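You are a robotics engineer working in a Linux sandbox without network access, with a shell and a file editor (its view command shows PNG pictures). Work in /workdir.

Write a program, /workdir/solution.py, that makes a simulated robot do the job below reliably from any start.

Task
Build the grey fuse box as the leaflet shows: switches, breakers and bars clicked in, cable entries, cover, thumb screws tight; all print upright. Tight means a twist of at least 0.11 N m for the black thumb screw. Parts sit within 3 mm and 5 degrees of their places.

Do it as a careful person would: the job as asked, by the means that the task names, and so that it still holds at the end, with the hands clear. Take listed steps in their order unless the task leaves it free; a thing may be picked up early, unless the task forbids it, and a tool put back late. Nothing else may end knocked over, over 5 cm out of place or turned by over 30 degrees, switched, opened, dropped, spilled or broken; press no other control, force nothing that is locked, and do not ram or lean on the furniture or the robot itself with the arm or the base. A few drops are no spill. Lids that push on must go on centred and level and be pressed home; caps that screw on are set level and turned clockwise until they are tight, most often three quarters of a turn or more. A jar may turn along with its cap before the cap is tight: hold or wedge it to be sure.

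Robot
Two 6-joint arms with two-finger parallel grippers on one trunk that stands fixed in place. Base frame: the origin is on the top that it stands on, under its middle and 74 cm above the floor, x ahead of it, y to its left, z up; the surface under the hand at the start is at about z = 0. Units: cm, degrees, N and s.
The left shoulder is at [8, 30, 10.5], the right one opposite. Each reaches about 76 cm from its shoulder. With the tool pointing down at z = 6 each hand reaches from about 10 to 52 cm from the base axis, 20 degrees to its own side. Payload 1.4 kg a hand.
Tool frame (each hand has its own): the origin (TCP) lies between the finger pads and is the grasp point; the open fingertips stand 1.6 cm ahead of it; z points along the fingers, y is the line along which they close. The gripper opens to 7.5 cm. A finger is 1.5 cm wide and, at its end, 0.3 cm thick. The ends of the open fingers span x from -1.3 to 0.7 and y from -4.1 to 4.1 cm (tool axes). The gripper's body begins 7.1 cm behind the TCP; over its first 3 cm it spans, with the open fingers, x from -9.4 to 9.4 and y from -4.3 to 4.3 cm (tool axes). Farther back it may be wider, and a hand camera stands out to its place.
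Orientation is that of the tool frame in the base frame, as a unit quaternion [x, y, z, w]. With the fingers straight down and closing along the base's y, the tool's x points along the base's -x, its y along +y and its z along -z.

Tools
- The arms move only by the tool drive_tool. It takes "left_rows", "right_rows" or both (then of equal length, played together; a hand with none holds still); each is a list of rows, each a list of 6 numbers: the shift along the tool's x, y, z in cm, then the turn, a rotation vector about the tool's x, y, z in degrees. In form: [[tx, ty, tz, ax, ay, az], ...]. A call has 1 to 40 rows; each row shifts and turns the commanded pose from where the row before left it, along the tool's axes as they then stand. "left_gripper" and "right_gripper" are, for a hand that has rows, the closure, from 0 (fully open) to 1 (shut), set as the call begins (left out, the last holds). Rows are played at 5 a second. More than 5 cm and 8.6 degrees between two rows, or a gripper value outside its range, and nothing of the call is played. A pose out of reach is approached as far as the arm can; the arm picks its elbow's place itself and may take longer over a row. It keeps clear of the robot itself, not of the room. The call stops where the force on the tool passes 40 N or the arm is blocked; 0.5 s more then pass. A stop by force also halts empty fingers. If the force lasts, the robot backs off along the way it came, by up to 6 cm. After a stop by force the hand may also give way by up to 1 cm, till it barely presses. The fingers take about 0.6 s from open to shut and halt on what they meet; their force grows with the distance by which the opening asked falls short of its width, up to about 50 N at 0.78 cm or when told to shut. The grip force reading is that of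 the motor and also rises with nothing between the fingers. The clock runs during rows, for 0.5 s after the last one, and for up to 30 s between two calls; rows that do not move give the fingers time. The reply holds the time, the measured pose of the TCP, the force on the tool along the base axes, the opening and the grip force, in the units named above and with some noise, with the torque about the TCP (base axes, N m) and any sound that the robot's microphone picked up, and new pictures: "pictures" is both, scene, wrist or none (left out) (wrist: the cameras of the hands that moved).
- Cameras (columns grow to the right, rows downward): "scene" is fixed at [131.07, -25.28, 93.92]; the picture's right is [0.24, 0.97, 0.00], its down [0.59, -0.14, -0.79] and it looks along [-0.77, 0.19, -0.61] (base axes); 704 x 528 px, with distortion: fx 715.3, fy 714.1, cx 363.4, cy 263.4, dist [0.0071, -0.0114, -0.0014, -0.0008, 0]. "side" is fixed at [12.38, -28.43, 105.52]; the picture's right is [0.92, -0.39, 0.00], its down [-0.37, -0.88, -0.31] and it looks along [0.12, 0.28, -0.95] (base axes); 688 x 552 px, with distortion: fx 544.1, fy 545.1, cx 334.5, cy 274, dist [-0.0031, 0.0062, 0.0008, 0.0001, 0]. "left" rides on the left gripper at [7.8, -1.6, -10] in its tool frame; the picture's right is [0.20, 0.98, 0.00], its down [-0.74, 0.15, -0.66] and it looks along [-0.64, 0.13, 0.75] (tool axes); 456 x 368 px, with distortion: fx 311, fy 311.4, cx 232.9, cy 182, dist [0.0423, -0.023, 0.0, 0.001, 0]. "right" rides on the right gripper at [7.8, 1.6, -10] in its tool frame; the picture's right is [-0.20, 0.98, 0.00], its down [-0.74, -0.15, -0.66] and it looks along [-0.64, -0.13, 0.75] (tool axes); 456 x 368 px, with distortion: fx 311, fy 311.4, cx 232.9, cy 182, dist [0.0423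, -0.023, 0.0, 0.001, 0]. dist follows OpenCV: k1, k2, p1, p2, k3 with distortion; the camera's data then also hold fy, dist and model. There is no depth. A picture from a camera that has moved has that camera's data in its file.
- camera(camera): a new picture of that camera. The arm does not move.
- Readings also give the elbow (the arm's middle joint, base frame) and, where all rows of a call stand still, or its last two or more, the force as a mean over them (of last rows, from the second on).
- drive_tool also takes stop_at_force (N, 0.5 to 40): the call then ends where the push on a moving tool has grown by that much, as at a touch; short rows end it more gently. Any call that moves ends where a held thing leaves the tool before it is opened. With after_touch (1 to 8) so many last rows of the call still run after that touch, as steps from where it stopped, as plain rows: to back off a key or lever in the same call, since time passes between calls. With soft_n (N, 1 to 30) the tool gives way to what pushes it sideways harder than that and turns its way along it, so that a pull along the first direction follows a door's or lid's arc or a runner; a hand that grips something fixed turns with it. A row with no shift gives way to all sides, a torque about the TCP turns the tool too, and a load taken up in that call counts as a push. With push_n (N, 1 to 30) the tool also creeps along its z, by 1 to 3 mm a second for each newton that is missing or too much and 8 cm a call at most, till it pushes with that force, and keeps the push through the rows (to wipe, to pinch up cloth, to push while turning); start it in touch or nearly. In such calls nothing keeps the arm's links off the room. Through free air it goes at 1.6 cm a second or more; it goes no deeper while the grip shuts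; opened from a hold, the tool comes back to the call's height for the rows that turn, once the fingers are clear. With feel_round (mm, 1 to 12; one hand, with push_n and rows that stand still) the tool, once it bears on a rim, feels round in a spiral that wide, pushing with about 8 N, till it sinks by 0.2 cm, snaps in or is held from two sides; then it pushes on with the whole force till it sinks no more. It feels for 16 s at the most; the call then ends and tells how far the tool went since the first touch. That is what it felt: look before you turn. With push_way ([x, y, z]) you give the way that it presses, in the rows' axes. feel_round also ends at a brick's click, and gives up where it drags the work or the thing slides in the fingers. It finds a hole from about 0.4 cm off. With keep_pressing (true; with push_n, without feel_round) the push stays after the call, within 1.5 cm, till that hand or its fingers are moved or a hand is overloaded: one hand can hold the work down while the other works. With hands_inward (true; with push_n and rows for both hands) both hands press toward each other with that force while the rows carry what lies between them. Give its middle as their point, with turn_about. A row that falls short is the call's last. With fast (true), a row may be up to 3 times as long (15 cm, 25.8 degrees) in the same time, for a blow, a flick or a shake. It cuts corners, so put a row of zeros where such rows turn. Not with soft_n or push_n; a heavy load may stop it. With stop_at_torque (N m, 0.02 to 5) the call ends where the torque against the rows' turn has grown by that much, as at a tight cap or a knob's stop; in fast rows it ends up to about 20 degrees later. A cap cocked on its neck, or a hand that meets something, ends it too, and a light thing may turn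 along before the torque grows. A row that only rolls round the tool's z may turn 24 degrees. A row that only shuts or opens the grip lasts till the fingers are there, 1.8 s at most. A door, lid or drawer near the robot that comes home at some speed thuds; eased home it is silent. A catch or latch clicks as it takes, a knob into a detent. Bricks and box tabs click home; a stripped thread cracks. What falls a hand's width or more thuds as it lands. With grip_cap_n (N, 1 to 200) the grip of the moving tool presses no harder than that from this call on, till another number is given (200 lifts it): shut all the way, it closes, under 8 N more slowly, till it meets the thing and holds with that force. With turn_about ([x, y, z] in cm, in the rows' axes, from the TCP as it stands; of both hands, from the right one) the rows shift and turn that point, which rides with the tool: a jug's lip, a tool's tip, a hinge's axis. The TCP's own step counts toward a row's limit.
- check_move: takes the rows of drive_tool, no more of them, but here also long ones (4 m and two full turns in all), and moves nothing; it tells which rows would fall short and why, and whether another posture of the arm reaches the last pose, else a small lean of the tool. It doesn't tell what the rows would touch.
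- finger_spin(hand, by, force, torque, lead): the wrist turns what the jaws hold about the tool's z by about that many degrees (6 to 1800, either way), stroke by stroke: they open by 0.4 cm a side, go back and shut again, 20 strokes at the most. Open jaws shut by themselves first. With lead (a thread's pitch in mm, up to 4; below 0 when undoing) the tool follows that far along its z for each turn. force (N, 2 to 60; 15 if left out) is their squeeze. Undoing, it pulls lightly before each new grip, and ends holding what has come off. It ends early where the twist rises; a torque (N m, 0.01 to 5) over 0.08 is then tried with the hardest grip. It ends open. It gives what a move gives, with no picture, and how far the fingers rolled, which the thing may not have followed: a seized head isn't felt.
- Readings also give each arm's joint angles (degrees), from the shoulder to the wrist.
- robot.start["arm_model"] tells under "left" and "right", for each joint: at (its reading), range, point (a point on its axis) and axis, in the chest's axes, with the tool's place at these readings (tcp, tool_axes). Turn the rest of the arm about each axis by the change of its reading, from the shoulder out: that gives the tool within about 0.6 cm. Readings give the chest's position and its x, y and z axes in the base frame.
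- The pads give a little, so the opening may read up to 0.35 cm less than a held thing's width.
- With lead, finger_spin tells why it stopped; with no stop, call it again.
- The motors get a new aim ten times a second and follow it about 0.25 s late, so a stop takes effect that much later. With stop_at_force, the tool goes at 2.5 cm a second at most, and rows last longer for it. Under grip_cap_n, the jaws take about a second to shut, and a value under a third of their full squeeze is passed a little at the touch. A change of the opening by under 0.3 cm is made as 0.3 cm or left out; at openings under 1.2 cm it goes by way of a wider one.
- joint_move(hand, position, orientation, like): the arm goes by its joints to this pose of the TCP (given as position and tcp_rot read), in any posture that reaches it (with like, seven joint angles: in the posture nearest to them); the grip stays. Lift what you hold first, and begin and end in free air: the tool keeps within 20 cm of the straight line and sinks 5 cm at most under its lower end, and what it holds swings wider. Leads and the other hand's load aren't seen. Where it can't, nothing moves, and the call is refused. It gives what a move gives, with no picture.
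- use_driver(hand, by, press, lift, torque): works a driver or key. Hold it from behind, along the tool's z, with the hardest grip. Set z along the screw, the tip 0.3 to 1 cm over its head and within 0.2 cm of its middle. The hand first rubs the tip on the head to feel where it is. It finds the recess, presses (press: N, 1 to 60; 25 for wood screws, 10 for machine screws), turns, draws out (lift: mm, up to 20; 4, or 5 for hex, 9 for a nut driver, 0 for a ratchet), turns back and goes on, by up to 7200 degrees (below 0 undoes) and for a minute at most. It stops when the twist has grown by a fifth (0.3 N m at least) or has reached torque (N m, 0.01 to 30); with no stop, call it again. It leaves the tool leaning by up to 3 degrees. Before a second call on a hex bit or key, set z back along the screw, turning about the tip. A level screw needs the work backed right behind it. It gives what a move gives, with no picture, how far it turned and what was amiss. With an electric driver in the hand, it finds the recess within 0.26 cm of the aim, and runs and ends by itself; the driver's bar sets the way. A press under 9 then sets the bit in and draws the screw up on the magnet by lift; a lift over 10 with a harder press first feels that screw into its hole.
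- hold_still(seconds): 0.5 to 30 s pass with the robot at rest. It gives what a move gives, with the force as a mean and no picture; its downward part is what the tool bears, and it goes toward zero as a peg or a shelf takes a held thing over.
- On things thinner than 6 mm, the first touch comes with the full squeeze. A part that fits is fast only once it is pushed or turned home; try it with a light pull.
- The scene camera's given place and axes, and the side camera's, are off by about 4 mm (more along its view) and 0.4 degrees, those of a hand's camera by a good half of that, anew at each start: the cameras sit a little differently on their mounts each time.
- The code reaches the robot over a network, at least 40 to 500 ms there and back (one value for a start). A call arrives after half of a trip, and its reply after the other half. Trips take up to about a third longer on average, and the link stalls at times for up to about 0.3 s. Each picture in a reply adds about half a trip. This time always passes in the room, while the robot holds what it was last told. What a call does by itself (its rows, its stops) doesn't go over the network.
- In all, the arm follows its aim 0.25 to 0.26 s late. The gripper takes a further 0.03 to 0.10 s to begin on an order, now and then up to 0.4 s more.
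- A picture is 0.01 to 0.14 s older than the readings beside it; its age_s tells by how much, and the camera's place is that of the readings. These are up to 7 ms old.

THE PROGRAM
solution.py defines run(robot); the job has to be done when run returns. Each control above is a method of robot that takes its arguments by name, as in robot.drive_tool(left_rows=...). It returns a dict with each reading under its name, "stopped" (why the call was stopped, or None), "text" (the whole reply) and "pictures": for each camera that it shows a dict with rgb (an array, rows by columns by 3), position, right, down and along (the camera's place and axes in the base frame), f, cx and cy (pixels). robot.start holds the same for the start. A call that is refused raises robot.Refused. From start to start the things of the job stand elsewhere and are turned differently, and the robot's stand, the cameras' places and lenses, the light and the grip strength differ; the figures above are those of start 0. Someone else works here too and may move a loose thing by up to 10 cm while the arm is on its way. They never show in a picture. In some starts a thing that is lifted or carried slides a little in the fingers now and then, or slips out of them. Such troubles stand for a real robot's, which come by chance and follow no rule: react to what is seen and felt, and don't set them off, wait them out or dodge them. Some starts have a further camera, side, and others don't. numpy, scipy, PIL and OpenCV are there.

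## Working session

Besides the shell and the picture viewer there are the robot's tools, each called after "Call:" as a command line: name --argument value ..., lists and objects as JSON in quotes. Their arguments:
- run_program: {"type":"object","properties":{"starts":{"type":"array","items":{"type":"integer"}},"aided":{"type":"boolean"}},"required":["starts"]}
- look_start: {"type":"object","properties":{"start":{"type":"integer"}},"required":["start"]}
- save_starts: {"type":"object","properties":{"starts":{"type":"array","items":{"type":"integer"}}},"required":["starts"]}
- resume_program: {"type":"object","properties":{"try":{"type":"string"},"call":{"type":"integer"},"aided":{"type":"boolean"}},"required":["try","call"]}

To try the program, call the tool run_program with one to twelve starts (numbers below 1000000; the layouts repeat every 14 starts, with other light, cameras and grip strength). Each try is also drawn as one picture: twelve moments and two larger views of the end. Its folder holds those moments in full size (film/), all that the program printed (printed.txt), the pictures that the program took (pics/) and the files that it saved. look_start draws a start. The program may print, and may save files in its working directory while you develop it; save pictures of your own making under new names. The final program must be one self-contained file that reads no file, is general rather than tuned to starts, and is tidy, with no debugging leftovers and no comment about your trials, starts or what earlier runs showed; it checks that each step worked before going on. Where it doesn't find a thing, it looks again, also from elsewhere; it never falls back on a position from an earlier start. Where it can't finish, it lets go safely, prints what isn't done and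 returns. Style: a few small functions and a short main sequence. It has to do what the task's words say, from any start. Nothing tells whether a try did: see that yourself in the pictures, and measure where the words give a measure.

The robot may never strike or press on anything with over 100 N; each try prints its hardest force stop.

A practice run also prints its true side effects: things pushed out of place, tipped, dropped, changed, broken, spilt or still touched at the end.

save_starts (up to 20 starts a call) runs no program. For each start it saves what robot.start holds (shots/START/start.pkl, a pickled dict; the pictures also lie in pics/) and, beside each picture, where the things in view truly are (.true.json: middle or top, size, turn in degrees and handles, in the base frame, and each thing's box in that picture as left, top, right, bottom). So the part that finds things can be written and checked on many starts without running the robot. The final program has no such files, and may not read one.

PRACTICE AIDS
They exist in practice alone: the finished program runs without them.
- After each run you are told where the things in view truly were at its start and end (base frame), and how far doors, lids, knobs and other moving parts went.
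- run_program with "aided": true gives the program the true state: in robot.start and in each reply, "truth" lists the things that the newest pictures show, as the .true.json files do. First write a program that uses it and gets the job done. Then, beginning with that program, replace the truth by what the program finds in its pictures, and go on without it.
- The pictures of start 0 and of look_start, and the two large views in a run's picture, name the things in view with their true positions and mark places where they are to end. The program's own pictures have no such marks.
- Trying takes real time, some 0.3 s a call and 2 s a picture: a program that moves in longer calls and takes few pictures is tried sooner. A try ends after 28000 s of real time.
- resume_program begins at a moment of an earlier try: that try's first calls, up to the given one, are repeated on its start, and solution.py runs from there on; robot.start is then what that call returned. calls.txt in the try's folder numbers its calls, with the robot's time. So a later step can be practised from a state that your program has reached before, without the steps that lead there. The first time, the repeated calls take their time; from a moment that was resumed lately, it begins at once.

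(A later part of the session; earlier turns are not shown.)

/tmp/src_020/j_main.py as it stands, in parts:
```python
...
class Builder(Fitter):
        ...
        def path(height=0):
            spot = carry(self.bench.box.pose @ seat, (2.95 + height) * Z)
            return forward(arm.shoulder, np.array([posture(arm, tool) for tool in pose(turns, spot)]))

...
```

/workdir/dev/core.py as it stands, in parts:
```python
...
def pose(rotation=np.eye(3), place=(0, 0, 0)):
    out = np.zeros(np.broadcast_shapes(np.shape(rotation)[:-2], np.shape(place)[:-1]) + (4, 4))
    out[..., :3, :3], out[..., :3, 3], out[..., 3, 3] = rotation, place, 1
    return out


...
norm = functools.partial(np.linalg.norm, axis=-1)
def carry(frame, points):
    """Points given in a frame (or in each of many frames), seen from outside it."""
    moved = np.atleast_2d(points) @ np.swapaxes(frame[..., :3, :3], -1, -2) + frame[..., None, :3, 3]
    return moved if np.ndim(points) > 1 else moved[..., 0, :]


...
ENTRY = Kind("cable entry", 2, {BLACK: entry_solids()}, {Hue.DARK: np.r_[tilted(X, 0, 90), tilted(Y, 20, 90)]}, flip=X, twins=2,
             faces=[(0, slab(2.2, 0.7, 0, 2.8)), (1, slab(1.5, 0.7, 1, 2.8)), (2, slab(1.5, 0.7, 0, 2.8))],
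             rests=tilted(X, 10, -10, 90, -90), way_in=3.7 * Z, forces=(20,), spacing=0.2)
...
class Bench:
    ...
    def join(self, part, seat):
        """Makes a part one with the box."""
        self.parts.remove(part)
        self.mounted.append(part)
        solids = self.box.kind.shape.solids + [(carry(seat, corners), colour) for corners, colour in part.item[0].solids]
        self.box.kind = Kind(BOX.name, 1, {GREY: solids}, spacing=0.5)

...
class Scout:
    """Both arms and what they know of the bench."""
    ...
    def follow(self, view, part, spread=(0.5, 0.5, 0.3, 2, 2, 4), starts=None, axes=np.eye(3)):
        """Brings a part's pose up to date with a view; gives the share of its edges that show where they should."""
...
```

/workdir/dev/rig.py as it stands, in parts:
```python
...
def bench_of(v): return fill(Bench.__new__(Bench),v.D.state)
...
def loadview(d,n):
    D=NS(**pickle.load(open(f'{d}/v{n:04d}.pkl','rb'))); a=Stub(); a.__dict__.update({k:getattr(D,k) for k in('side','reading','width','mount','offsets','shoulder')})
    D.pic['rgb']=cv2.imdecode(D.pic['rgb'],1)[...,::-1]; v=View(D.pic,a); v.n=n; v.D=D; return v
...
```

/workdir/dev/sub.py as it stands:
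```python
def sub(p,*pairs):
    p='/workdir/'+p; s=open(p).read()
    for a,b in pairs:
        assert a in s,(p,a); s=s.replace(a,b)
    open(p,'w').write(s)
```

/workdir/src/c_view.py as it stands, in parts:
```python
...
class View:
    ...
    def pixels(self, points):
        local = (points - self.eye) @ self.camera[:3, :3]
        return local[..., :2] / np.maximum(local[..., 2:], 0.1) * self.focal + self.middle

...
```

```bash
cd /workdir; cat src/e_room.py src/f_arm.py; cat dev/exp7.py dev/rig.py
```

```text
# ---------------------------------------------------------------- keeping clear

def skin(corners, spacing):
    """Points spread over the surface of a convex solid."""
    cloud = [corners]
    for a, b, c in corners[ConvexHull(corners).simplices]:
        count = int(2 * max(norm(b - a), norm(c - a)) / spacing) + 1
        u, v = np.triu_indices(count + 1)
        cloud.append(a + np.outer(u, b - a) / count + np.outer(count - v, c - a) / count)
    cloud = np.concatenate(cloud)
    return np.r_[corners, cloud[np.unique(np.round(cloud / spacing), axis=0, return_index=True)[1]]]


@functools.cache
def hand_cloud(side, width, spacing=1.0):
    """Surface points of a gripper and its camera; the bulky parts carry a margin."""
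    eye = -1.6 if side == "left" else 1.6
    fingers = [skin(corners, spacing * (0.3 if corners[:, 2].max() > 1 else 0.6)) for corners, _ in hand_shape(width).solids[1:]]
    bulk = (block(-9.6, 1, -4.7, 4.7, -10, -6.2), drum(3.4, -20, -10, -4.4), slab(2.5, 2.3, -13.5, -8.3, 8, eye), block(-3, 7, -2, 2, -14, -11))
    return np.concatenate(fingers + [skin(corners, spacing) for corners in bulk])


NO_LOAD = np.zeros((0, 3))
WRIST_CLOUD = np.r_[skin(drum(3.6, -10.5, 3.5)[:, ::-1], 1.5), skin(slab(4, 4.5, -11, 0), 2.0)]


def arm_cloud(arm, q, width, load=NO_LOAD):
    """Surface points of the wrist, the hand and its load, for one or many sets of joint angles."""
    _, wrist, tool = links(arm.shoulder, q)
    cloud = np.r_[hand_cloud(arm.side, width), load]
    return np.concatenate([carry(tool, cloud), carry(wrist, WRIST_CLOUD)], -2)


def folds_up(arm, q):
    """Whether the hand or its camera comes near the arm's own links."""
    elbow, wrist, tool = links(arm.shoulder, q)
    points = carry(tool, np.array([[8, 0, -11], [0, 0, 0], [-8, 0, -7], [0, 5, -6], [0, -5, -6]]))
    near = False
    for start, end, keep in ((arm.shoulder, elbow, 7.0), (elbow, carry(wrist, -WRIST * Z), 6.0)):
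        way, away = (end - start)[..., None, :], points - start[..., None, :]
        share = np.clip((away * way).sum(-1) / norm(way) ** 2, 0, 1)
        near = near | (norm(away - share[..., None] * way).min(-1) < keep)
    return near


class Relief:
    """A height map of the bench with the given (shape, pose) items on it."""
    CELL, CORNER, SIZE = 0.2, np.array([-20, -70]), np.array([500, 700])
    MARGINS = (0.1, 0.2, 0.4, 0.6, 1.0, 2.0)

    def __init__(self, items, height=0):
        self.height = np.zeros(self.SIZE, np.float32) + height
        for shape, place in items:
            cells, tops = self.stamp(shape, place.round(3).tobytes())
            self.height[cells] = np.maximum(self.height[cells], tops)
        discs = [cv2.getStructuringElement(cv2.MORPH_ELLIPSE, (2 * int(margin / self.CELL + 0.01) + 1,) * 2) for margin in self.MARGINS]
        self.layers = np.array([cv2.dilate(self.height, disc).ravel() + np.float32(margin) for margin, disc in zip(self.MARGINS, discs)])

    @classmethod
    @functools.lru_cache(60)
    def stamp(cls, shape, place):
        place = np.frombuffer(place).reshape(4, 4)
        cells = cls.cells(carry(place, shape.corners))
        window = tuple(slice(low, high + 1) for low, high in zip(cells.min(0), cells.max(0)))
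        spots = (np.moveaxis(np.mgrid[window], 0, -1) + 0.5) * cls.CELL + cls.CORNER
        tops = [99 - cast([(shape, place)], np.c_[row, np.full(len(row), 99)], np.tile(-Z, (len(row), 1)))[0] for row in spots]
        return window, np.float32(tops)

    @classmethod
    def cells(cls, points):
        return np.clip(((points[..., :2] - cls.CORNER) / cls.CELL).astype(int), 0, cls.SIZE - 1)

    def under(self, points):
        cells = self.cells(points)
        return self.height[cells[..., 0], cells[..., 1]]

    def gap(self, points):
        """How far some points are above what lies under them or right beside them."""
        cells = self.cells(points)
        return (points[:, 2] - self.layers[2, cells[:, 0] * self.SIZE[1] + cells[:, 1]]).min() + self.MARGINS[2]

    def room(self, clouds):
        """The widest of the margins that each cloud of points keeps; 0 where it touches."""
        cells = self.cells(clouds)
        index = cells[..., 0] * self.SIZE[1] + cells[..., 1]
        return np.r_[0, self.MARGINS][(self.layers.take(index, 1) < np.float32(clouds[..., 2])).all(-1).sum(0)]


def posture(arm, tool):
    """Joint angles for a tool pose; where the wrist cannot bend so far, the hand leans outward about its tip."""
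    axis = np.cross(tool[:3, 3] - arm.shoulder, Z)
    q = joints(arm.shoulder, pose(turn(axis / norm(axis), np.arange(0, 60, 1.5)) @ tool[:3, :3], tool[:3, 3]))
    spare = slack(q - arm.offsets)
    return np.clip(q[np.minimum(spare, 2).argmax()], JOINT_MIN + arm.offsets, JOINT_MAX + arm.offsets)


def raised(arm, q, height):
    return posture(arm, shift(z=height) @ forward(arm.shoulder, q))


def sweep(arm, start, goal, step=4.0):
    """Postures from start (left out) to goal, each a row's length from the one before."""
    move = twist(inv(forward(arm.shoulder, np.linspace(start, goal, 9)[:-1])) @ forward(arm.shoulder, np.linspace(start, goal, 9)[1:]))
    count = int(8 * max(norm(move[:, :3]).max() / step, norm(move[:, 3:]).max() / 8.2)) + 1
    return np.linspace(start, goal, count + 1)[1:]


def route(arm, start, goal, relief, width, load):
    """A way between two postures that rises just enough to pass over everything."""
    def room(path):
        return (relief.room(arm_cloud(arm, path, width, load)) * ~folds_up(arm, path)).min()

    def ladder(q):
        rungs = [(0, q, 2.0)]
        for height in (2, 4, 6, 9, 12, 16):
            rungs.append((height, raised(arm, q, height), min(rungs[-1][2], room(raised(arm, q, height)[None]))))
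        return rungs

    best = 0, None, None
    for up, down in sorted(itertools.product(ladder(start), ladder(goal)), key=lambda pair: pair[0][0] + pair[1][0]):
        free = room(np.r_[[up[1]], sweep(arm, up[1], down[1], 2.0)])
        merit = free * (down[2] > 0) * (1 if up[2] else 0.04)
        if merit > best[0]:
            best = merit, up, down
        if merit >= 2:
            break
    merit, up, down = best
    if not merit:
        raise Trouble("no clear way for the arm")
    legs = [(start, up[1], 2.5)] * (up[0] > 0) + [(up[1], down[1], 4.0)] + [(down[1], goal, 2.5)] * (down[0] > 0)
    return np.concatenate([sweep(arm, *leg) for leg in legs])


def viewpoints(arm, target, distance, relief, earlier=()):
    """Clear postures from which the hand camera shows a point above the fingers: steeply, and unlike earlier views."""
    heading = np.degrees(np.arctan2(*(target - arm.shoulder)[1::-1]))
    choices = itertools.product(range(-135, 136, 15), range(-30, 61, 6), (-30, -15, 0, 15, 30), (0.85, 1, 1.2), (-0.3, 0, 0.3))
    spin, lean, roll, scale, aside = np.array(list(choices)).T
    axes = turn(Z, heading) @ turn(X, roll) @ turn(Y, 180 - lean) @ turn(Z, spin)
    ray = (axes @ arm.mount[:3, :3] @ (np.outer(aside, X) + (0, -0.25, 1))[..., None])[..., 0]
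    ray /= norm(ray)[:, None]
    q = joints(arm.shoulder, pose(axes, target - axes @ arm.mount[:3, 3] - distance * scale[:, None] * ray))
    cost = np.degrees(np.arccos(-ray[:, 2])) + 0.15 * np.abs(q - arm.q).max(1) + 0.1 * np.abs(roll) + 60 * (np.abs(scale - 1) + np.abs(aside))
    for view in earlier:
        cost += 3 * np.maximum(0, 35 - np.degrees(np.arccos(np.minimum(ray @ (target - view.eye) / norm(target - view.eye), 1))))
    usable = (slack(q - arm.offsets) > 4) & ~folds_up(arm, q)
    for index in np.argsort(cost):
        if usable[index] and relief.room(arm_cloud(arm, q[index], OPENING)) >= 2 and arm.may_take([q[index]]):
            yield q[index]

# ---------------------------------------------------------------- arms

def between(start, goal, step=3.0, sweep=7.0):
    """Poses on the straight way from start (left out) to goal."""
    way, swing = goal[:3, 3] - start[:3, 3], angles(goal[:3, :3] @ start[:3, :3].T)
    count = int(max(norm(way) / step, norm(swing) / sweep)) + 1
    share = np.arange(1, count + 1) / count
    return pose(turn(swing, share) @ start[:3, :3], start[:3, 3] + share[:, None] * way)


HOME = {"left": np.array([20, -25, 105, 70, 0, 0]), "right": np.array([-20, -25, 105, 70, 0, 0])}


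class Arm:
    """One arm with its gripper and camera. Its poses are true ones: the readings, corrected by calibration."""

    def __init__(self, robot, side):
        self.robot, self.side = robot, side
        self.offsets, self.shoulder, self.snapped = np.zeros(6), SHOULDER[side], False
        self.take(robot.start)
        self.first = self.reading
        picture = robot.start["pictures"][side]
        axes = Rotation.from_matrix(np.transpose([picture[key] for key in ("right", "down", "along")])).as_matrix()
        self.mount = inv(self.read) @ pose(axes, picture["position"])
        view = View(picture, self)
        view.hand = hand_shape(self.width), self.read
        (fingers,), _ = fit([view], view.hand, [], (0.3,) * 3 + (0.1,) * 3, (30, 20, 12, 8, 5, 3, 2))
        self.mount = inv(fingers) @ view.camera

    def take(self, reply):
        self.reply, self.snapped = reply, self.snapped or "snap" in reply["text"]
        self.read = pose(Rotation.from_quat(reply[self.side + "_tcp_rot"]).as_matrix(), reply[self.side + "_position"])
        self.reading = joints(SHOULDER[self.side], self.read)
        self.width = round(reply[self.side + "_gripper_width"], 1)
        self.force = np.array(reply[self.side + "_ft_force"])

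    def adjust(self, errors):
        """Takes on six joint offsets, and the shift of the tool from its reading at the start."""
        self.offsets = errors[:6]
        swing = forward(np.zeros(3), self.first + self.offsets) - forward(np.zeros(3), self.first)
        self.shoulder = SHOULDER[self.side] + errors[6:] - swing[:3, 3]

    @property
    def q(self):
        return self.reading + self.offsets

    @property
    def tool(self):
        return forward(self.shoulder, self.q)

    def rows(self, path, limits=(4.9, 8.5)):
        aims = [self.read] + [forward(SHOULDER[self.side], joints(self.shoulder, at) - self.offsets) for at in path]
        aims = [self.read] + [aim for a, b in zip(aims, aims[1:]) for aim in between(a, b, *limits)]
        return [twist(inv(a) @ b).tolist() for a, b in zip(aims, aims[1:])]

    def may_take(self, postures):
        """Whether the robot finds some postures clear of its own body."""
        way = np.r_[np.linspace(self.q, HOME[self.side], 4)[1:], np.linspace(HOME[self.side], raised(self, postures[0], 6), 5)[1:], postures]
        rows = self.rows(forward(self.shoulder, way), (400, 400))
        return "robot's body" not in self.robot.check_move(**{self.side + "_rows": rows})["text"]

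    def play(self, path, opening=None, rest=0, **options):
        """Moves the tool through a list of poses, starting from where it is."""
        rows = self.rows(path) + [[0.0] * 6] * rest
        if opening is not None:
            options[self.side + "_gripper"] = float(np.clip(1 - opening / OPENING, 0, 1))
        for first in range(0, len(rows), 40):
            self.take(self.robot.drive_tool(**{self.side + "_rows": rows[first:first + 40]}, **options))
            if "left the tool" in self.reply["text"]:
                raise Trouble("a part slipped from the fingers")
            if self.reply["stopped"]:
                break
        return self.reply

    def line(self, goal, step=3.0, **options):
        return self.play(between(self.tool, goal, step), **options)

    def nudge(self, aim):
        """One step toward a pose; gives how far the joints have fallen behind since the strain was last cleared."""
        if "would meet" in self.play([aim])["text"]:
            raise Trouble("the hand is too near the robot's body")
        self.strain += joints(self.shoulder, aim) - self.q
        return norm((forward(self.shoulder, self.q - self.strain) - self.tool)[:3, 3])

    def ease(self):
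        self.line(forward(self.shoulder, self.q - self.strain))

    def steer(self, goal, within=0.12, give=1.1, step=0.8):
        """Goes to a pose in short steps, each from where the tool has got to; tells whether the way was free.

        Where the joints fall ever farther behind, something is in the way: touch keeps that pose, and the arm eases off.
        On the way up they may fall farther behind, since an earlier push has to be undone first."""
        goal, self.strain = forward(self.shoulder, posture(self, goal)), np.zeros(6)
        give += 1.5 * (goal[2, 3] > self.tool[2, 3] + 0.3)
        for _ in range(len(between(self.tool, goal, step)) + 3):
            behind = self.nudge(between(self.tool, goal, step)[0])
            self.touch, miss = self.tool, twist(inv(goal) @ self.tool)
            if norm(miss[:3]) < within and norm(miss[3:]) < 8 * within:
                break
            if behind > give:
                self.ease()
                return False
        return True

    def push(self, point, force):
        """Presses straight down at a point, then eases off. Each joint is strained by its own share, so the hand does not tilt."""
        levers = (carry(forward(self.shoulder, self.q + 0.01 * np.eye(6)), carry(inv(self.tool), point)) - point) / np.radians(0.01)
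        strain = np.linspace(0, 1.6 * force + 6, 16)[1:, None] * (levers @ -Z) / STIFFNESS
        return self.play(forward(self.shoulder, self.offsets + np.clip(self.reading + strain, JOINT_MIN, JOINT_MAX)), stop_at_force=force)

    def grip(self, opening, force=200):
        return self.play([], opening, rest=3, grip_cap_n=force)

    def travel(self, goal, relief, load=NO_LOAD, opening=None):
        """Goes to a posture. Fingers that are to narrow do so at the start, fingers that are to open wait for the end."""
        width = self.width if opening is None else min(round(opening, 1), self.width)
        try:
            way = route(self, self.q, goal, relief, width, load)
        except Trouble:
            way = np.concatenate([route(self, *leg, relief, width, load) for leg in ((self.q, HOME[self.side]), (HOME[self.side], goal))])
        if self.play(forward(self.shoulder, way), opening if width < self.width else None)["stopped"]:
            raise Trouble(f"the {self.side} arm was stopped: {self.reply['stopped']}")
        if opening is not None and opening > self.width + 0.15:
            self.grip(opening)

    def look(self):
        reply = self.robot.camera(camera=self.side)
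        self.snapped |= "snap" in reply["text"]
        return View(reply["pictures"][self.side], self)

from rig import *
class Late(BaseException): pass
_take=Arm.take
def take(self,reply):
    _take(self,reply)
    if reply['time_s']>G.cap: raise Late()
_probe=Fitter.probe
def probe(F,arm,place):
    r=_probe(F,arm,place); G.arm=arm
    if os.environ.get('NOLOOK'): return r
    T=arm.robot.camera(camera=arm.side)['truth']; t=[t for t in T if 'screw' in t['name']]; c=[t for t in T if 'grey fuse' in t['name'] or 'cover' in t['name']]
    if t and c:
        t=min(t,key=lambda t:norm(r-t['centre'])); b=c[0]; post=carry(pose(turn(Z,b['yaw']),(*b['centre'][:2],1.2))@G.seat,1.55*Z)
        print('   X    true',np.array(t['centre'])-post,'t',t['tilt'],'F',arm.force,b['name'][:4])
    return r
def run(robot):
    G.cap=4200; G.truth0=robot.start['truth']; robot=begin(robot); Arm.take=take; Fitter.probe=probe
    F=Builder(robot); F.explore(); G.F=F
    try:
      for i in range(14):
        G.seat=STEPS[i][2]; DEBUG.clear()
        try: F.build(*STEPS[i]); print('DONE',STEPS[i][0].name,'%.0fs'%G.last['time_s'])
        except Exception: traceback.print_exc(limit=-3,file=sys.stdout); break
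      F.rest()
    except Late: print('LATE')
"""dev harness: logging robot proxy, checkpoints, snapshots"""
from data import *
import core,sys,os,re,traceback
K={k.name:k for k in NAME.values()}
G=NS(n=0,last=None,F=None,truth=[],verbose=2,quiet=0,pic=0)
def sounds(r):
    t=' '.join(l for l in r['text'].split('\n') if not re.match(r'time_s|left_|right_|chest|(left|right) joints allow|stops so far',l))
    return re.sub(r' \((left|right) hand\): the force on the tool changed by as much as was asked.*?(?=heard|$)',' (touch) ',t)[:420]
_search=Bench.search
def search(self,views,**k):
    n=len(self.parts); _search(self,views,**k); print(' search of %d views:'%len(views),'; '.join('%s %.2f %s t%.0f'%(pname(p),p.score,p.centre.round(1),np.degrees(np.arccos(p.pose[2,2].clip(-1,1)))) for p in self.parts[n:]),'| missing',[k.name for k in LOOSE if self.missing(k)])
class Proxy:
    def __init__(s,robot): s.r=robot; s.start=robot.start; s.Refused=robot.Refused
    def __getattr__(s,name):
        f=getattr(s.r,name)
        def call(**k):
            r=f(**k); G.n+=1
            if r.get('truth'): G.truth=r['truth']
            if name=='check_move' and 'every row' not in r['text'] and os.environ.get('CHK'): print('   check',r['text'][:110])
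            if name=='finger_spin': print('   spin',k,r['text'].replace('\n',' ; ')[:1500])
            if name not in('camera','check_move'):
                G.last=r; G.lastn=G.n
                side='right' if 'right_rows' in k or k.get('hand')=='right' else 'left'
                snd=sounds(r)
                if G.verbose>1 or snd or r['stopped']:
                    o={a:b for a,b in k.items() if not a.endswith('_rows')}; rows=np.array(k.get(side+'_rows',np.zeros((0,6))))
                    print('   #%d %.0fs %s%d'%(G.n,r['time_s'],side[0],len(rows)),rows.sum(0)[:3],o or '','at',np.array(r[side+'_position']),'F',np.array(r[side+'_ft_force']),'w',r[side+'_gripper_width'],snd)
            return r
        return call
def state(F):
    B=F.bench
    return dict(arms=[{k:v for k,v in a.__dict__.items() if k not in('robot','reply')} for a in F.arms],box=B.box.pose,parts=[(p.kind.name,p.colour,p.pose,p.score) for p in B.parts],mounted=[(p.kind.name,p.colour,p.seat) for p in B.mounted],
      rest={k:v for k,v in F.__dict__.items() if k not in('arms','bench','active','mishaps')},ground=getattr(B,'origin',B.box.pose),dir=G.dir)
def checkpoint(F,tag=''):
    if not os.path.exists('around.npz'): np.savez_compressed('around.npz',s=F.bench.surroundings.astype(np.float32),g=F.bench.ground.height)
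    pickle.dump(state(F),open('ck%04d.pkl'%G.lastn,'wb')); print('== ck',G.lastn,tag)
def fill(B,D):
    B.box=Part(BOX,GREY,D['box']); B.parts=[]; B.mounted=[]
    for k,c,seat in D.get('mounted',[]): B.parts.append(p:=Part(K[k],c,D['box']@seat)); B.join(p,seat)
    for k,c,T,sc,*_ in D['parts']: B.parts.append(Part(K[k],c,T,sc))
    return B
def bench_of(v): return fill(Bench.__new__(Bench),v.D.state)
_join=Bench.join
def join(self,part,seat): part.seat=seat; _join(self,part,seat)
Bench.join=join
def restore(robot,d,n):
    D=pickle.load(open(f'{d}/ck{n:04d}.pkl','rb')); F=Fitter.__new__(Fitter); F.__dict__.update(D['rest']); F.arms=[]
    for a in D['arms']:
        A=Arm.__new__(Arm); A.snapped=False; A.__dict__.update(a); A.robot=robot; F.arms.append(A)
        if robot: A.take(robot.start)
    B=F.bench=Bench.__new__(Bench); Z_=np.load(d+'/around.npz'); B.surroundings=Z_['s']; B.ground=Relief([],Z_['g']); B.box=Part(BOX,GREY,D['box']); B.parts=[]
    fill(B,D)
    G.n=G.lastn=n; G.F=F; F.active=F.arms[0]; F.mishaps=(Trouble,)
    return F
def look(self):
    r=self.robot.camera(camera=self.side); pic=dict(r['pictures'][self.side]); v=View(pic,self); v.n=G.n; self.snapped|='snap' in r['text']
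    if 'heard' in r['text']: print('   camera heard',sounds(r))
    pic['rgb']=cv2.imencode('.jpg',pic['rgb'][...,::-1],[cv2.IMWRITE_JPEG_QUALITY,97,cv2.IMWRITE_JPEG_SAMPLING_FACTOR,cv2.IMWRITE_JPEG_SAMPLING_FACTOR_444])[1]
    pickle.dump(dict(side=self.side,reading=self.reading,width=self.width,mount=self.mount,offsets=self.offsets,shoulder=self.shoulder,pic=pic,truth=r.get('truth'),
        state=state(G.F) if G.F else None),open('v%04d.pkl'%G.n,'wb'))
    return v
def loadview(d,n):
    D=NS(**pickle.load(open(f'{d}/v{n:04d}.pkl','rb'))); a=Stub(); a.__dict__.update({k:getattr(D,k) for k in('side','reading','width','mount','offsets','shoulder')})
    D.pic['rgb']=cv2.imdecode(D.pic['rgb'],1)[...,::-1]; v=View(D.pic,a); v.n=n; v.D=D; return v
def desc(ch,kind): return ' | '.join('%s w%.1f (%.0f,%.0f t%.0f) T%.0f%s p%.1f'%(m.arm.side[0],m.width,*carry(m.place,kind.shape.centre)[:2],np.degrees(np.arccos(m.place[2,2].clip(-1,1))),np.degrees(np.arccos(-m.tool[2,2].clip(-1,1))),' SK%d'%m.skew if m.skew else '',m.play) for m in ch)
def pname(p): return CN.get(p.colour,'')+' '+p.kind.name
def truth_of(p):
    T=[t for t in G.truth if kind_of(t) is K[p.kind.name]]
    if not T: return ''
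    t=min(T,key=lambda t:norm(p.centre-t['centre'])); return 'TRUE %s %s y%d t%d'%(t['name'][:9],t['centre'],t['yaw'],t['tilt'])
_follow=Scout.follow
def follow(self,view,part,*a,**k):
    old=part.pose; c=part.centre; sc=_follow(self,view,part,*a,**k)
    if not G.quiet: note(view,part,old,sc)
    return sc
def note(view,part,old,sc):
    print('  v%d fit %s %.2f at'%(view.n,pname(part),sc),part.centre,'moved',part.centre-carry(old,part.kind.shape.centre),angles(part.pose[:3,:3]@old[:3,:3].T).round(1),truth_of(part))
    pickle.dump((part.kind.name,part.colour,old,part.pose,sc),open('fits%04d.pkl'%view.n,'ab'))
_check=Fitter.check_hold
def check_hold(self,arm,part):
    old=arm.tool@self.held; G.quiet=1
    try: v=_check(self,arm,part)
    finally: G.quiet=0
    note(v,part,old,part.score); return v
_plan=core.plan
def plan(B,arms,part,*a):
    h=_plan(B,arms,part,*a); print(' plan',pname(part),'c%.0f'%DEBUG[-2][-1],desc(DEBUG[-1],part.kind)); return h
_examine=Scout.examine
def examine(self,part):
    if G.last: checkpoint(self,pname(part))
    c=part.centre; r=_examine(self,part); print(' examined v%d'%G.n,pname(part),'%.2f'%part.score,part.centre,'moved',part.centre-c,'t%.0f'%np.degrees(np.arccos(part.pose[2,2].clip(-1,1))),truth_of(part)); return r
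def begin(robot):
    Bench.search=search; core.plan=plan; Fitter.check_hold=check_hold; Scout.examine=examine
    sys.stdout=open('log.txt','w',buffering=1); G.dir=os.getcwd()
    Arm.look=look; Scout.follow=follow
    return Proxy(robot)
```

```bash
cd /workdir; ls; ls dev; cat dev/zoom.py dev/ent.py dev/data.py dev/lg.sh dev/final.py dev/build.sh; ls -d runs/* 2>/dev/null | tail -30
```

```text
dev
pics
runs
shots
solution.py
src
src_bak_0904
src_bak_2140
start0
v
__pycache__
a.log
a.txt
b.log
b.txt
ba0.py
boxobs.pkl
build.sh
cal.py
calib.pkl
calv.py
core.py
crops.py
data.py
det.py
det100.pkl
det104.pkl
det112.pkl
det114.pkl
det115.pkl
det116.pkl
det117.pkl
det119.pkl
det120.pkl
det121.pkl
det122.pkl
det123.pkl
det124.pkl
det125.pkl
detall.sh
detshow.py
detview.py
dv.py
ent.py
exp1.py
exp2.py
exp3.py
exp4.py
exp5.py
exp6.py
exp7.py
exset.py
exview.py
fake.py
final.py
first.txt
fitbox.py
fitfing.py
fitparts.py
huev.py
kin.py
lay.py
lay2.py
lg.sh
models0.py
mont.py
mv.py
oldviews.py
pl.py
plall.sh
plk.py
pls.py
pole.py
pp.py
py
reach.py
rev.py
rev2.py
rig.py
show.py
sight.pkl
sight.py
sm.py
smoke.py
solution_025.py
srch.py
stats.pkl
stats.py
stiff.py
stk.py
sub.py
t.py
tilts.py
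vis0.py
why.py
x6.py
zoom.py
"""zoom.py run:n[:kindsuffix] ... crops round the last fitted part (or the nearest part of that kind), raw and drawn"""
from show import *
ims=[]; R=int(os.environ.get('R',70))
for a in sys.argv[1:]:
    run,n,*k=a.split(':'); d=glob.glob('/workdir/runs/'+run.replace('_','_start'))[0]; v=loadview(d,int(n)); v.rgb=255*(v.rgb/255)**float(os.environ.get('G',.6)); B=bench_of(v)
    f=[x for x in fits(d,int(n)) if x[0]!='box']
    if k: p=min([p for p in B.parts if p.kind.name.endswith(k[0])],key=lambda p:norm(v.pixels(p.centre)-(228,110))); it=p.item
    else: it=(K[f[-1][0]].shapes[f[-1][1]],f[-1][3])
    c=v.pixels(carry(it[1],it[0].centre)); sc=160/R
    for items in ([],[it])[:1+(not os.environ.get('RAW'))]:
        im=draw(v,items,[v.hand],sc); im=cv2.getRectSubPix(im,(320,320),tuple(map(float,(c+.5)*sc))); cv2.putText(im,a,(3,14),0,.45,(0,255,255),1); ims.append(im)
mont(ims,'/workdir/v/m.png',4,1)
"""ent.py run_start[:boxx:boxy] ... : steep close pictures of the two entry seats"""
import cv2,json,glob,numpy as np,os,sys
rows=[]
for a in sys.argv[1:]:
    r,*b=a.split(':'); bx,by=map(float,b) if b else (36,0); row=[]
    for y in(4,-4):
        spot=np.array([bx-9.35,by+y,4.8]); C=[]
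        for f in sorted(glob.glob('/workdir/runs/%s/pics/*t.png'%r.replace('_','_start')),key=lambda f:int(os.path.basename(f).split('_')[0])):
            J=json.load(open(f[:-4]+'.json')); d=spot-J['position']; l=[d@J[k] for k in('right','down','along')]
            if np.linalg.norm(d)<17 and np.hypot(*(np.array(J['position'])+13.5*np.array(J['along'])-spot)[:2])<3 and -d[2]/np.linalg.norm(d)>.5: C.append(f)
        for f in C[-2:]+[None]*(2-len(C[-2:])):
            c=np.zeros((240,320,3),np.uint8)
            if f: c=cv2.resize(cv2.imread(f)[60:225,110:330],(320,240),interpolation=cv2.INTER_CUBIC); c=np.uint8(255*(c/255)**.5); cv2.putText(c,r+':'+os.path.basename(f)[:-4],(3,14),0,.5,(0,0,255),1)
            row.append(c)
    rows.append(np.hstack(row))
cv2.imwrite('/workdir/v/m.png',np.vstack(rows))
from dv import *
STARTS=[112,114,115,116,117,119,120,121,122,123,124,125]
def tp(t): return pose(turn(Z,t['yaw']),np.array(t['centre'])-[0,0,t['size'][2]/2])
class Stub:
    adjust=Arm.adjust; q=Arm.q; tool=Arm.tool
    def may_take(s,p): return True
def load(s,run='009'):
    A={};V=[]
    for f in sorted(glob.glob(f'/workdir/runs/{run}_start{s}/v*.pkl')):
        d=NS(**pickle.load(open(f,'rb')))
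        if d.side not in A:
            a=A[d.side]=Stub(); a.side=d.side; a.offsets=np.zeros(6); a.mount=d.mount; a.shoulder=SHOULDER[d.side]; a.first=joints(a.shoulder,tool(SHOULDER[d.side]*[1,1,0]+[34,0,11]))
        a=A[d.side]; a.reading=d.reading; a.width=d.width
        v=View(d.pic,a); v.name=f'{s}:{f[-6:-4]}'; v.s=s; V.append(v)
    return list(A.values()),V
NAME={'grey fuse box':BOX,'white fuse box cover':COVER,'switch':SWITCH,'breaker':BREAKER,'neutral bar':BARS[BLUE],'earth bar':BARS[GREEN],'entry':ENTRY,'screw':SCREW}
def kind_of(t): return next((k for n,k in NAME.items() if t['name'].endswith(n)),None)
def truebox(s): return tp([t for t in alltruth(s) if 'grey fuse' in t['name']][0])
def match(p,s,box=None):
    T=p.pose if box is None else truebox(s)@inv(box)@p.pose; c=carry(T,p.kind.shape.centre)
    t=min([t for t in alltruth(s) if kind_of(t) is p.kind],key=lambda t:norm(c-t['centre']))
    return t,c-t['centre'],np.degrees(np.arccos(T[2,2])),np.degrees(np.arctan2(T[1,0],T[0,0]))
CN={RED:'red',BLACK:'black',BLUE:'blue',GREEN:'green',YELLOW:'yellow',WHITE:'white'}
#!/bin/bash
# lg.sh run_start pattern [from] [n]
grep -nE "$2" /workdir/runs/${1/_/_start}/log.txt | sed -E 's/(chest|left_|right_)[a-z_ ]+:[^;]*; //g; s/black //g; s/thumb //g; s/cable //g; s/ +/ /g; s/\[ /[/g; s/core\.//' | cut -c1-${W:-150} | tail -n +${3:-1} | head -${4:-40}
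"""builds the self-contained solution.py from src"""
import glob,re,ast
s=''.join(open(f).read() for f in sorted(glob.glob('/workdir/src/[a-z]_*.py')))
s=s.replace('\nDEBUG = []\n','\n\n')
s=''.join(l for l in s.splitlines(True) if 'DEBUG' not in l and not l.lstrip().startswith('print("   '))
s=s.replace(', skew=places[at[link]][1]','')
s=re.sub(r'\n+(# -{20,} )',r'\n\n\n\1',s)
t=ast.parse(s)
names={n.id for n in ast.walk(t) if isinstance(n,ast.Name) and isinstance(n.ctx,ast.Load)}|{n.attr for n in ast.walk(t) if isinstance(n,ast.Attribute) and isinstance(n.ctx,ast.Load)}
defs={n.name for n in ast.walk(t) if isinstance(n,(ast.FunctionDef,ast.ClassDef))}|{n.id for n in ast.walk(t) if isinstance(n,ast.Name) and isinstance(n.ctx,ast.Store)}|{n.attr for n in ast.walk(t) if isinstance(n,ast.Attribute) and isinstance(n.ctx,ast.Store)}
print('unused:',defs-names,len(s.splitlines()),'lines')
open('/workdir/solution.py','w').write(s)
#!/bin/bash
cd /workdir/src; cat [a-z]_*.py > /workdir/dev/core.py
runs/023_start350
runs/023_start352
runs/023_start353
runs/023_start354
runs/023_start357
runs/023_start359
runs/023_start360
runs/023_start363
runs/024_start368
runs/024_start369
runs/024_start370
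runs/024_start371
runs/024_start372
runs/024_start373
runs/024_start374
runs/024_start375
runs/024_start376
runs/024_start377
runs/025_start378
runs/025_start379
runs/025_start380
runs/025_start381
runs/025_start382
runs/025_start383
runs/025_start384
runs/025_start385
runs/025_start386
runs/025_start387
runs/025_start388
runs/025_start389
```

```bash
cd /workdir; cat dev/show.py; RAW=1 R=55 G=.5 dev/py dev/zoom.py 024_374:2386:entry 024_374:2391:entry 024_374:2398:entry 024_374:2401:entry 024_374:2345:entry 024_375:1517:entry 024_375:1525:entry 024_375:1533:entry 024_372:1934:entry 024_372:1943:entry 2>&1 | tail -3; for r in 024_372 024_374; do W=170 dev/lg.sh $r "plan.*entry|examined.*entry|DONE.*entry"; done
```

```text
"""show.py run n1 n2 ... : views with the fits made in them"""
from rig import *
def fits(d,n):
    out=[]
    if os.path.exists(f'{d}/fits{n:04d}.pkl'):
        f=open(f'{d}/fits{n:04d}.pkl','rb')
        while f.peek(1): out.append(pickle.load(f))
    return out
if __name__=='__main__':
    d=glob.glob('/workdir/runs/'+sys.argv[1]+'*')[0]; ims=[]; sc=float(os.environ.get('S',1.4))
    for n in map(int,sys.argv[2:]):
        v=loadview(d,n); v.rgb=255*(v.rgb/255)**.8; B=bench_of(v) if v.D.state else None; it=[((B.box.kind if k=='box' else K[k]).shapes[c],T) for k,c,_,T,_ in fits(d,n)]*(not os.environ.get('RAW'))
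        oth=[]
        im=draw(v,it,[v.hand]+oth,sc); cv2.putText(im,str(n),(3,14),0,.5,(0,255,255),1); ims.append(im)
    mont(ims,'/workdir/v/m.png',int(os.environ.get('C',2 if sc>1.1 else 3)),1)
    D=NS(**pickle.load(open(f'{d}/v{n:04d}.pkl','rb'))); a=Stub(); a.__dict__.update({k:getattr(D,k) for k in('side','reading','width','mount','offsets','shoulder')})
                       ~~~~^^^^^^^^^^^^^^^^^^^^^^^^^^
FileNotFoundError: [Errno 2] No such file or directory: '/workdir/runs/024_start375/v1525.pkl'
813: examined v1797 entry 0.71 [20.08 7.28 0.92] moved [-0.12 0.09 0.42] t90 TRUE cab [20.0, 7.1, 0.7] y72 t90
814: plan entry c23 r w4.4 (20,7 t90) T10 p0.4 | r w4.4 (26,-19 t90) T10 p0.4 | r w4.4 (26,-19 t90) T40 p0.4 | r w4.4 (17,9 t10) T40 p0.6 | l w1.4 (17,9 t10) T10 p0.6 | l
829: plan entry c22 r w4.5 (26,-15 t90) T12 p0.1 | r w4.4 (26,-15 t90) T40 p0.4 | r w4.4 (17,5 t10) T40 p0.6 | l w1.4 (17,5 t10) T10 p0.6 | l w1.4 (27,4 t0) T0 p0.4
847: examined v1889 entry 0.94 [25.78 -15.04 1.96] moved [-0.09 0.07 0.02] t88 TRUE cab [25.5, -15.1, 1.9] y-100 t90
848: plan entry c16 r w4.4 (26,-15 t88) T38 p0.4 | r w4.4 (17,12 t10) T40 p0.6 | l w1.4 (17,12 t10) T10 p0.6 | l w1.4 (27,4 t0) T0 p0.4
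862: plan entry c12 r w4.5 (17,9 t10) T38 p0.6 | l w1.4 (17,9 t10) T10 p0.6 | l w1.4 (27,4 t0) T0 p0.4
880: examined v1934 entry 0.87 [17.24 7.59 1.42] moved [0.2 -1.3 -0.07] t179 TRUE cab [17.1, 7.8, 1.4] y-160 t180
887: examined v1943 entry 0.90 [17.23 7.57 1.43] moved [-0. -0.01 0.01] t1 TRUE cab [17.1, 7.8, 1.4] y-160 t180
888: plan entry c7 l w1.4 (17,8 t1) T1 p1.0 | l w1.4 (27,4 t0) T0 p0.4
902: plan entry c6 l w1.5 (27,4 t0) T0 p0.4
938:DONE entry 1364s
946: examined v1998 entry 0.71 [19.5 -37.05 1.45] moved [0.08 -0.06 0.27] t1 TRUE cab [19.7, -37.1, 1.4] y49 t0
947: plan entry c7 r w1.4 (20,-37 t1) T1 p0.6 | r w1.4 (27,-4 t0) T0 p0.4
962: plan entry c6 r w1.5 (27,-4 t0) T0 p0.4
997:DONE entry 1445s
1055: examined v2133 entry 0.78 [15.86 -24.09 1.46] moved [-0.3 -0.27 0.25] t2 TRUE cab [16.1, -23.7, 1.4] y19 t0
1056: plan entry c11 l w1.4 (16,-24 t2) T24 SK-10 p0.4 | l w1.4 (27,4 t0) T20 p0.6
1079: examined v2170 entry 0.74 [19.12 -31.25 0.8 ] moved [0.03 -0.06 0.42] t89 TRUE cab [19.2, -31.1, 0.7] y-64 t90
1080: plan entry c23 r w2.8 (19,-31 t89) T8 p0.4 | r w2.8 (17,-9 t90) T10 p0.4 | l w4.4 (17,-9 t90) T40 p0.4 | l w4.4 (27,28 t10) T40 p0.6 | l w1.4 (27,28 t10) T10 p0.6 |
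1094: plan entry c20 r w2.9 (16,-9 t90) T10 p0.4 | r w4.4 (16,-9 t90) T30 p0.4 | r w4.4 (27,26 t10) T50 p0.4 | l w1.4 (27,26 t10) T10 p0.6 | l w1.4 (27,4 t0) T0 p0.4
1112: examined v2245 entry 0.92 [16.1 -8.41 0.71] moved [0.05 0.22 -0. ] t90 TRUE cab [15.9, -8.6, 0.7] y40 t90
1113: plan entry c23 r w4.4 (16,-8 t90) T10 p0.4 | r w4.4 (16,-9 t90) T10 p0.4 | r w4.4 (16,-9 t90) T30 p0.4 | r w4.4 (27,22 t10) T50 p0.4 | l w1.4 (27,22 t10) T10 p0.6 |
1127: plan entry c21 r w4.5 (17,-14 t90) T10 p0.2 | l w4.4 (17,-14 t90) T40 p0.4 | l w4.4 (27,22 t10) T40 p0.6 | l w1.4 (27,22 t10) T10 p0.6 | l w1.4 (27,4 t0) T0 p0.4
1145: examined v2336 entry 0.85 [17.2 -14.66 0.72] moved [-0.23 -0.3 0.01] t91 TRUE cab [17.2, -14.3, 0.7] y-21 t90
1146: plan entry c18 l w4.4 (17,-15 t91) T41 p0.2 | l w4.4 (27,29 t10) T40 p0.6 | l w1.4 (27,29 t10) T10 p0.6 | l w1.4 (27,4 t0) T0 p0.4
1162: plan entry c12 l w4.5 (25,34 t10) T41 p0.6 | l w1.4 (25,34 t10) T10 p0.6 | l w1.4 (27,4 t0) T0 p0.4
1179: examined v2382 entry 0.81 [25.46 33.71 2.61] moved [-0.13 0.42 -0.11] t1 TRUE cab [25.5, 33.7, 2.6] y-139 t180
1180: plan entry c7 l w1.4 (25,34 t1) T1 p0.6 | l w1.4 (27,4 t0) T0 p0.4
1195: plan entry c6 l w1.5 (27,4 t0) T1 p0.4
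```

```bash
cd /workdir; ls runs/024_start375 | grep -E '^v15[0-4]' | tr '\n' ' '; RAW=1 R=55 G=.5 dev/py dev/zoom.py 024_374:2379:entry 024_374:2382:entry 024_374:2386:entry 024_374:2391:entry 024_374:2398:entry 024_374:2401:entry 024_374:2345:entry 024_374:2336:entry  024_375:1517:entry 024_375:1533:entry 024_372:1934:entry 024_372:1943:entry 2>&1 | tail -3; ls runs/024_start374 | grep -E '^v23[3-9]' | tr '\n' ' '
```

```text
v1517.pkl v1522.pkl v1528.pkl v1533.pkl v1545.pkl v1548.pkl v2330.pkl v2333.pkl v2336.pkl v2345.pkl v2350.pkl v2357.pkl v2363.pkl v2375.pkl v2379.pkl v2382.pkl v2386.pkl v2391.pkl v2398.pkl 
```

View /workdir/v/m.png

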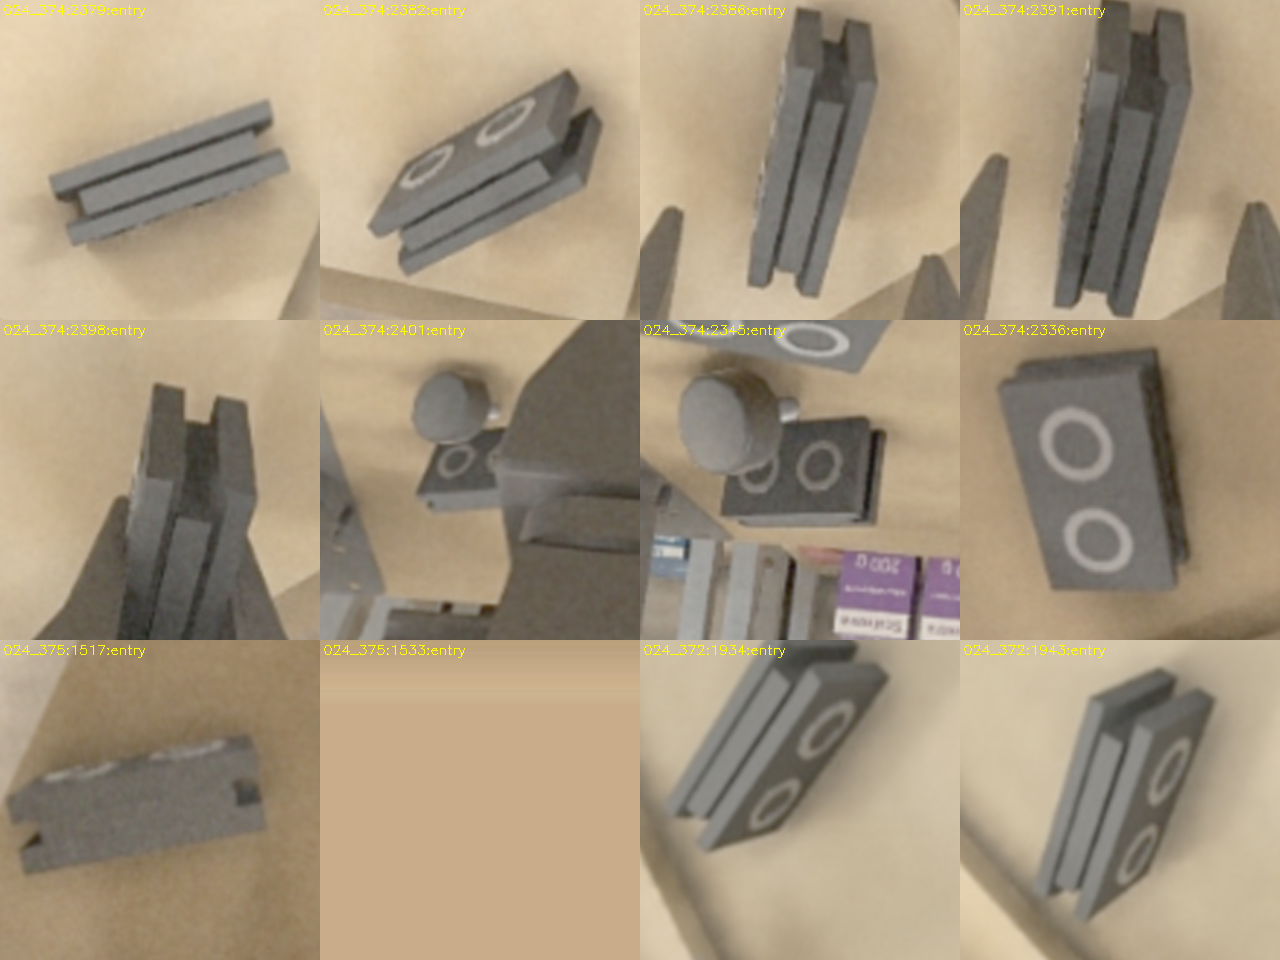

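```bash
cd /workdir; cp -r src src_bak_025; cat > dev/grv.py <<'E'
"""groove measure on logged entry fits"""
from show import *
def grooves(view, place):
    grid = np.stack(np.meshgrid(np.linspace(-1.3, 1.3, 14), np.linspace(-0.7, 0.7, 29), 0), -1)[:, :, 0]
    profile = np.median(cv2.remap(view.rgb.mean(2), np.float32(view.pixels(carry(place, grid))), None, cv2.INTER_LINEAR), 1)
    dips = 1 - profile / cv2.morphologyEx(profile, cv2.MORPH_CLOSE, np.ones((11, 1)))[:, 0]
    return min(dips[3:14].max(), dips[15:-3].max()), profile
out=[]
for d in sorted(glob.glob('/workdir/runs/02[2-4]_*')):
    if not os.path.exists(d+'/log.txt'): continue
    L=open(d+'/log.txt').read()
    for m in re.finditer(r'examined v(\d+) black cable entry ([\d.]+) \[([^\]]*)\].* t(\d+) TRUE.* t(\d+)',L):
        n=int(m[1]); ns=sorted(int(f[-8:-4]) for f in glob.glob(d+'/v*.pkl'))
        if n not in ns or float(m[2])<.3: continue
        i=ns.index(n)
        try: nxt=loadview(d,ns[i+1])
        except Exception: continue
        c=np.array(m[3].split(),float)
        P=[p for p in bench_of(nxt).parts if p.kind is ENTRY and norm(p.centre-c)<.5]
        if not P: continue
        for k in (ns[i-1],n):
            v=loadview(d,k); B=bench_of(nxt); p=min(B.parts,key=lambda p:norm(p.centre-c)); S=Scout.__new__(Scout); S.bench=B
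            sc=S.follow(v,p)
            face=lambda T:(T[:3,3]-v.eye)@T[:3,2]/norm(T[:3,3]-v.eye)
            T=max(p.pose@ENTRY.flips,key=face); g,pr=grooves(v,T)
            out.append((int(m[5]),round(face(T),2),round(float(g),3),round(sc,2),d[-12:].replace('start',''),k,int(pr[14])))
for o in sorted(out): print(*o)
E
timeout 560 dev/py dev/grv.py > /tmp/grv.txt 2>&1; wc -l /tmp/grv.txt; awk '$1<20{print $3}' /tmp/grv.txt | sort -n | tail -8 | tr '\n' ' '; echo; awk '$1<20 && $3>0.04' /tmp/grv.txt;  awk '$1>=20' /tmp/grv.txt
```

```text
58 /tmp/grv.txt
0.022 0.023 0.024 0.028 0.029 0.031 0.031 0.039 
20 0.79 0.013 0.92 024_376 999 40
20 0.95 0.023 0.73 024_376 996 50
21 0.67 0.073 0.94 024_377 1541 34
21 0.85 0.049 0.74 024_377 1538 52
90 -0.07 0.001 0.97 024_374 2242 58
90 -0.06 0.0 0.78 024_374 2167 30
90 -0.05 0.0 1.0 024_372 1886 76
90 -0.05 0.002 0.9 024_374 2333 54
90 -0.01 0.001 0.78 024_369 1354 56
90 0.01 0.0 0.77 024_372 1794 74
90 0.09 0.032 0.81 024_371 1984 30
90 0.17 0.014 0.92 024_374 2245 31
90 0.24 0.058 0.87 024_371 1987 36
90 0.29 0.162 0.88 024_374 2336 12
90 0.48 0.025 0.8 024_369 1357 33
90 0.5 0.158 0.83 024_372 1797 23
90 0.53 0.023 0.79 024_374 2170 8
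90 0.55 0.082 0.93 024_372 1889 44
180 0.79 0.486 0.89 024_372 1943 78
180 0.8 0.451 0.91 024_372 1934 75
180 0.84 0.516 0.86 024_374 2382 66
180 1.0 0.526 0.86 024_372 1931 79
180 1.0 0.546 0.86 024_372 1940 76
180 1.0 0.677 0.71 024_374 2379 74
```

```bash
cd /workdir; RAW=1 R=50 G=.45 dev/py dev/zoom.py 024_372:1797:entry 024_372:1889:entry 024_374:2170:entry 024_369:1357:entry 024_374:2336:entry 024_371:1987:entry 024_377:1541:entry 024_377:1538:entry 2>&1 | tail -3; grep -c . runs/023_start350/log.txt; ls runs/023_start350 | head -5; ls runs/022* -d
```

```text
1285
around.npz
calls.txt
ck0076.pkl
ck0126.pkl
ck0172.pkl
runs/022_start337
runs/022_start338
runs/022_start343
runs/022_start344
runs/022_start345
runs/022_start346
runs/022_start347
runs/022_start348
```

View /workdir/v/m.png

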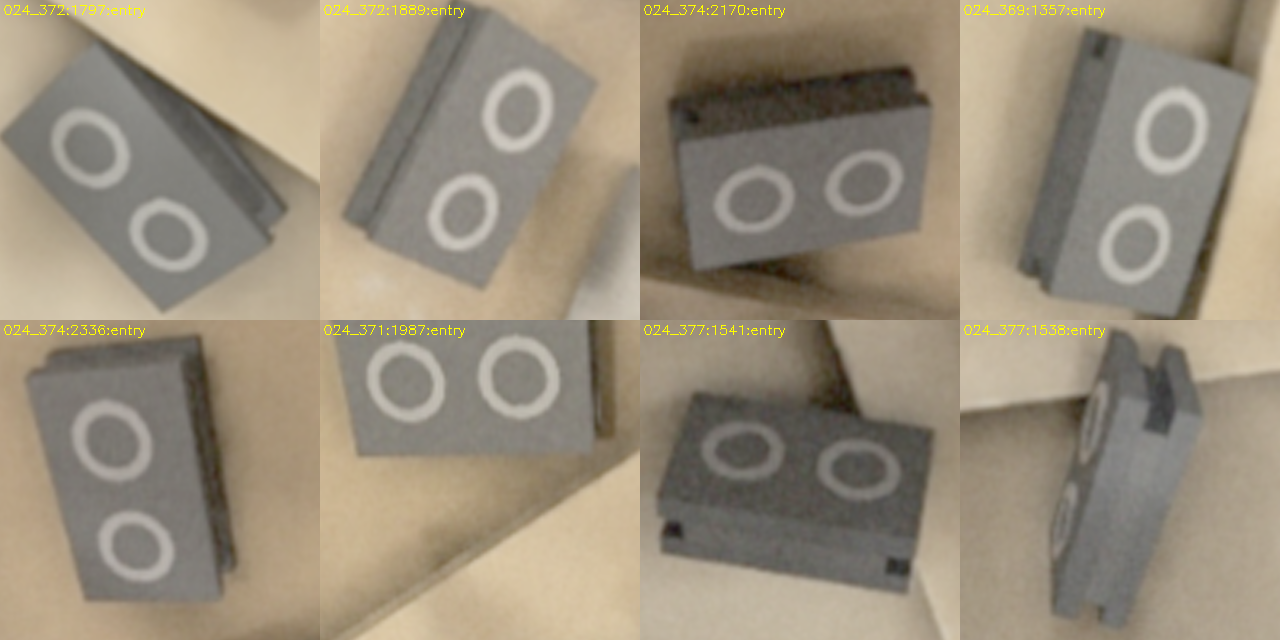

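```bash
cd /workdir; dev/py - <<'E'
from sub import sub
sub('dev/grv.py',("np.linspace(-1.3, 1.3, 14)","np.linspace(-1.3, 1.3, 27)"),("np.median(cv2.remap(view.rgb.mean(2), np.float32(view.pixels(carry(place, grid))), None, cv2.INTER_LINEAR), 1)","np.log(cv2.remap(view.rgb.mean(2), np.float32(view.pixels(carry(place, grid))), None, cv2.INTER_LINEAR).mean(1)+5)"),
("dips = 1 - profile / cv2.morphologyEx(profile, cv2.MORPH_CLOSE, np.ones((11, 1)))[:, 0]","dips = cv2.morphologyEx(profile, cv2.MORPH_BLACKHAT, np.ones((11, 1)))[:, 0]"),("min(dips[3:14].max(), dips[15:-3].max())","dips[4:-4].max()"),("int(pr[14])))","' '.join('%d'%x for x in np.exp(pr)-5)))"),("02[2-4]_","02[0-4]_"))
E
timeout 560 dev/py dev/grv.py > /tmp/grv.txt 2>&1; wc -l /tmp/grv.txt; awk '$1<20{print $3}' /tmp/grv.txt | sort -n | tail -8 | tr '\n' ' '; echo; awk '$1<20 && $3>0.06' /tmp/grv.txt;  awk '$1>=20 && $2>.2' /tmp/grv.txt
```

```text
11 /tmp/grv.txt

    P=[p for p in bench_of(nxt).parts if p.kind is ENTRY and norm(p.centre-c)<.5]
    def bench_of(v): return fill(Bench.__new__(Bench),v.D.state)
    for k,c,seat in D.get('mounted',[]): B.parts.append(p:=Part(K[k],c,D['box']@seat)); B.join(p,seat)
```

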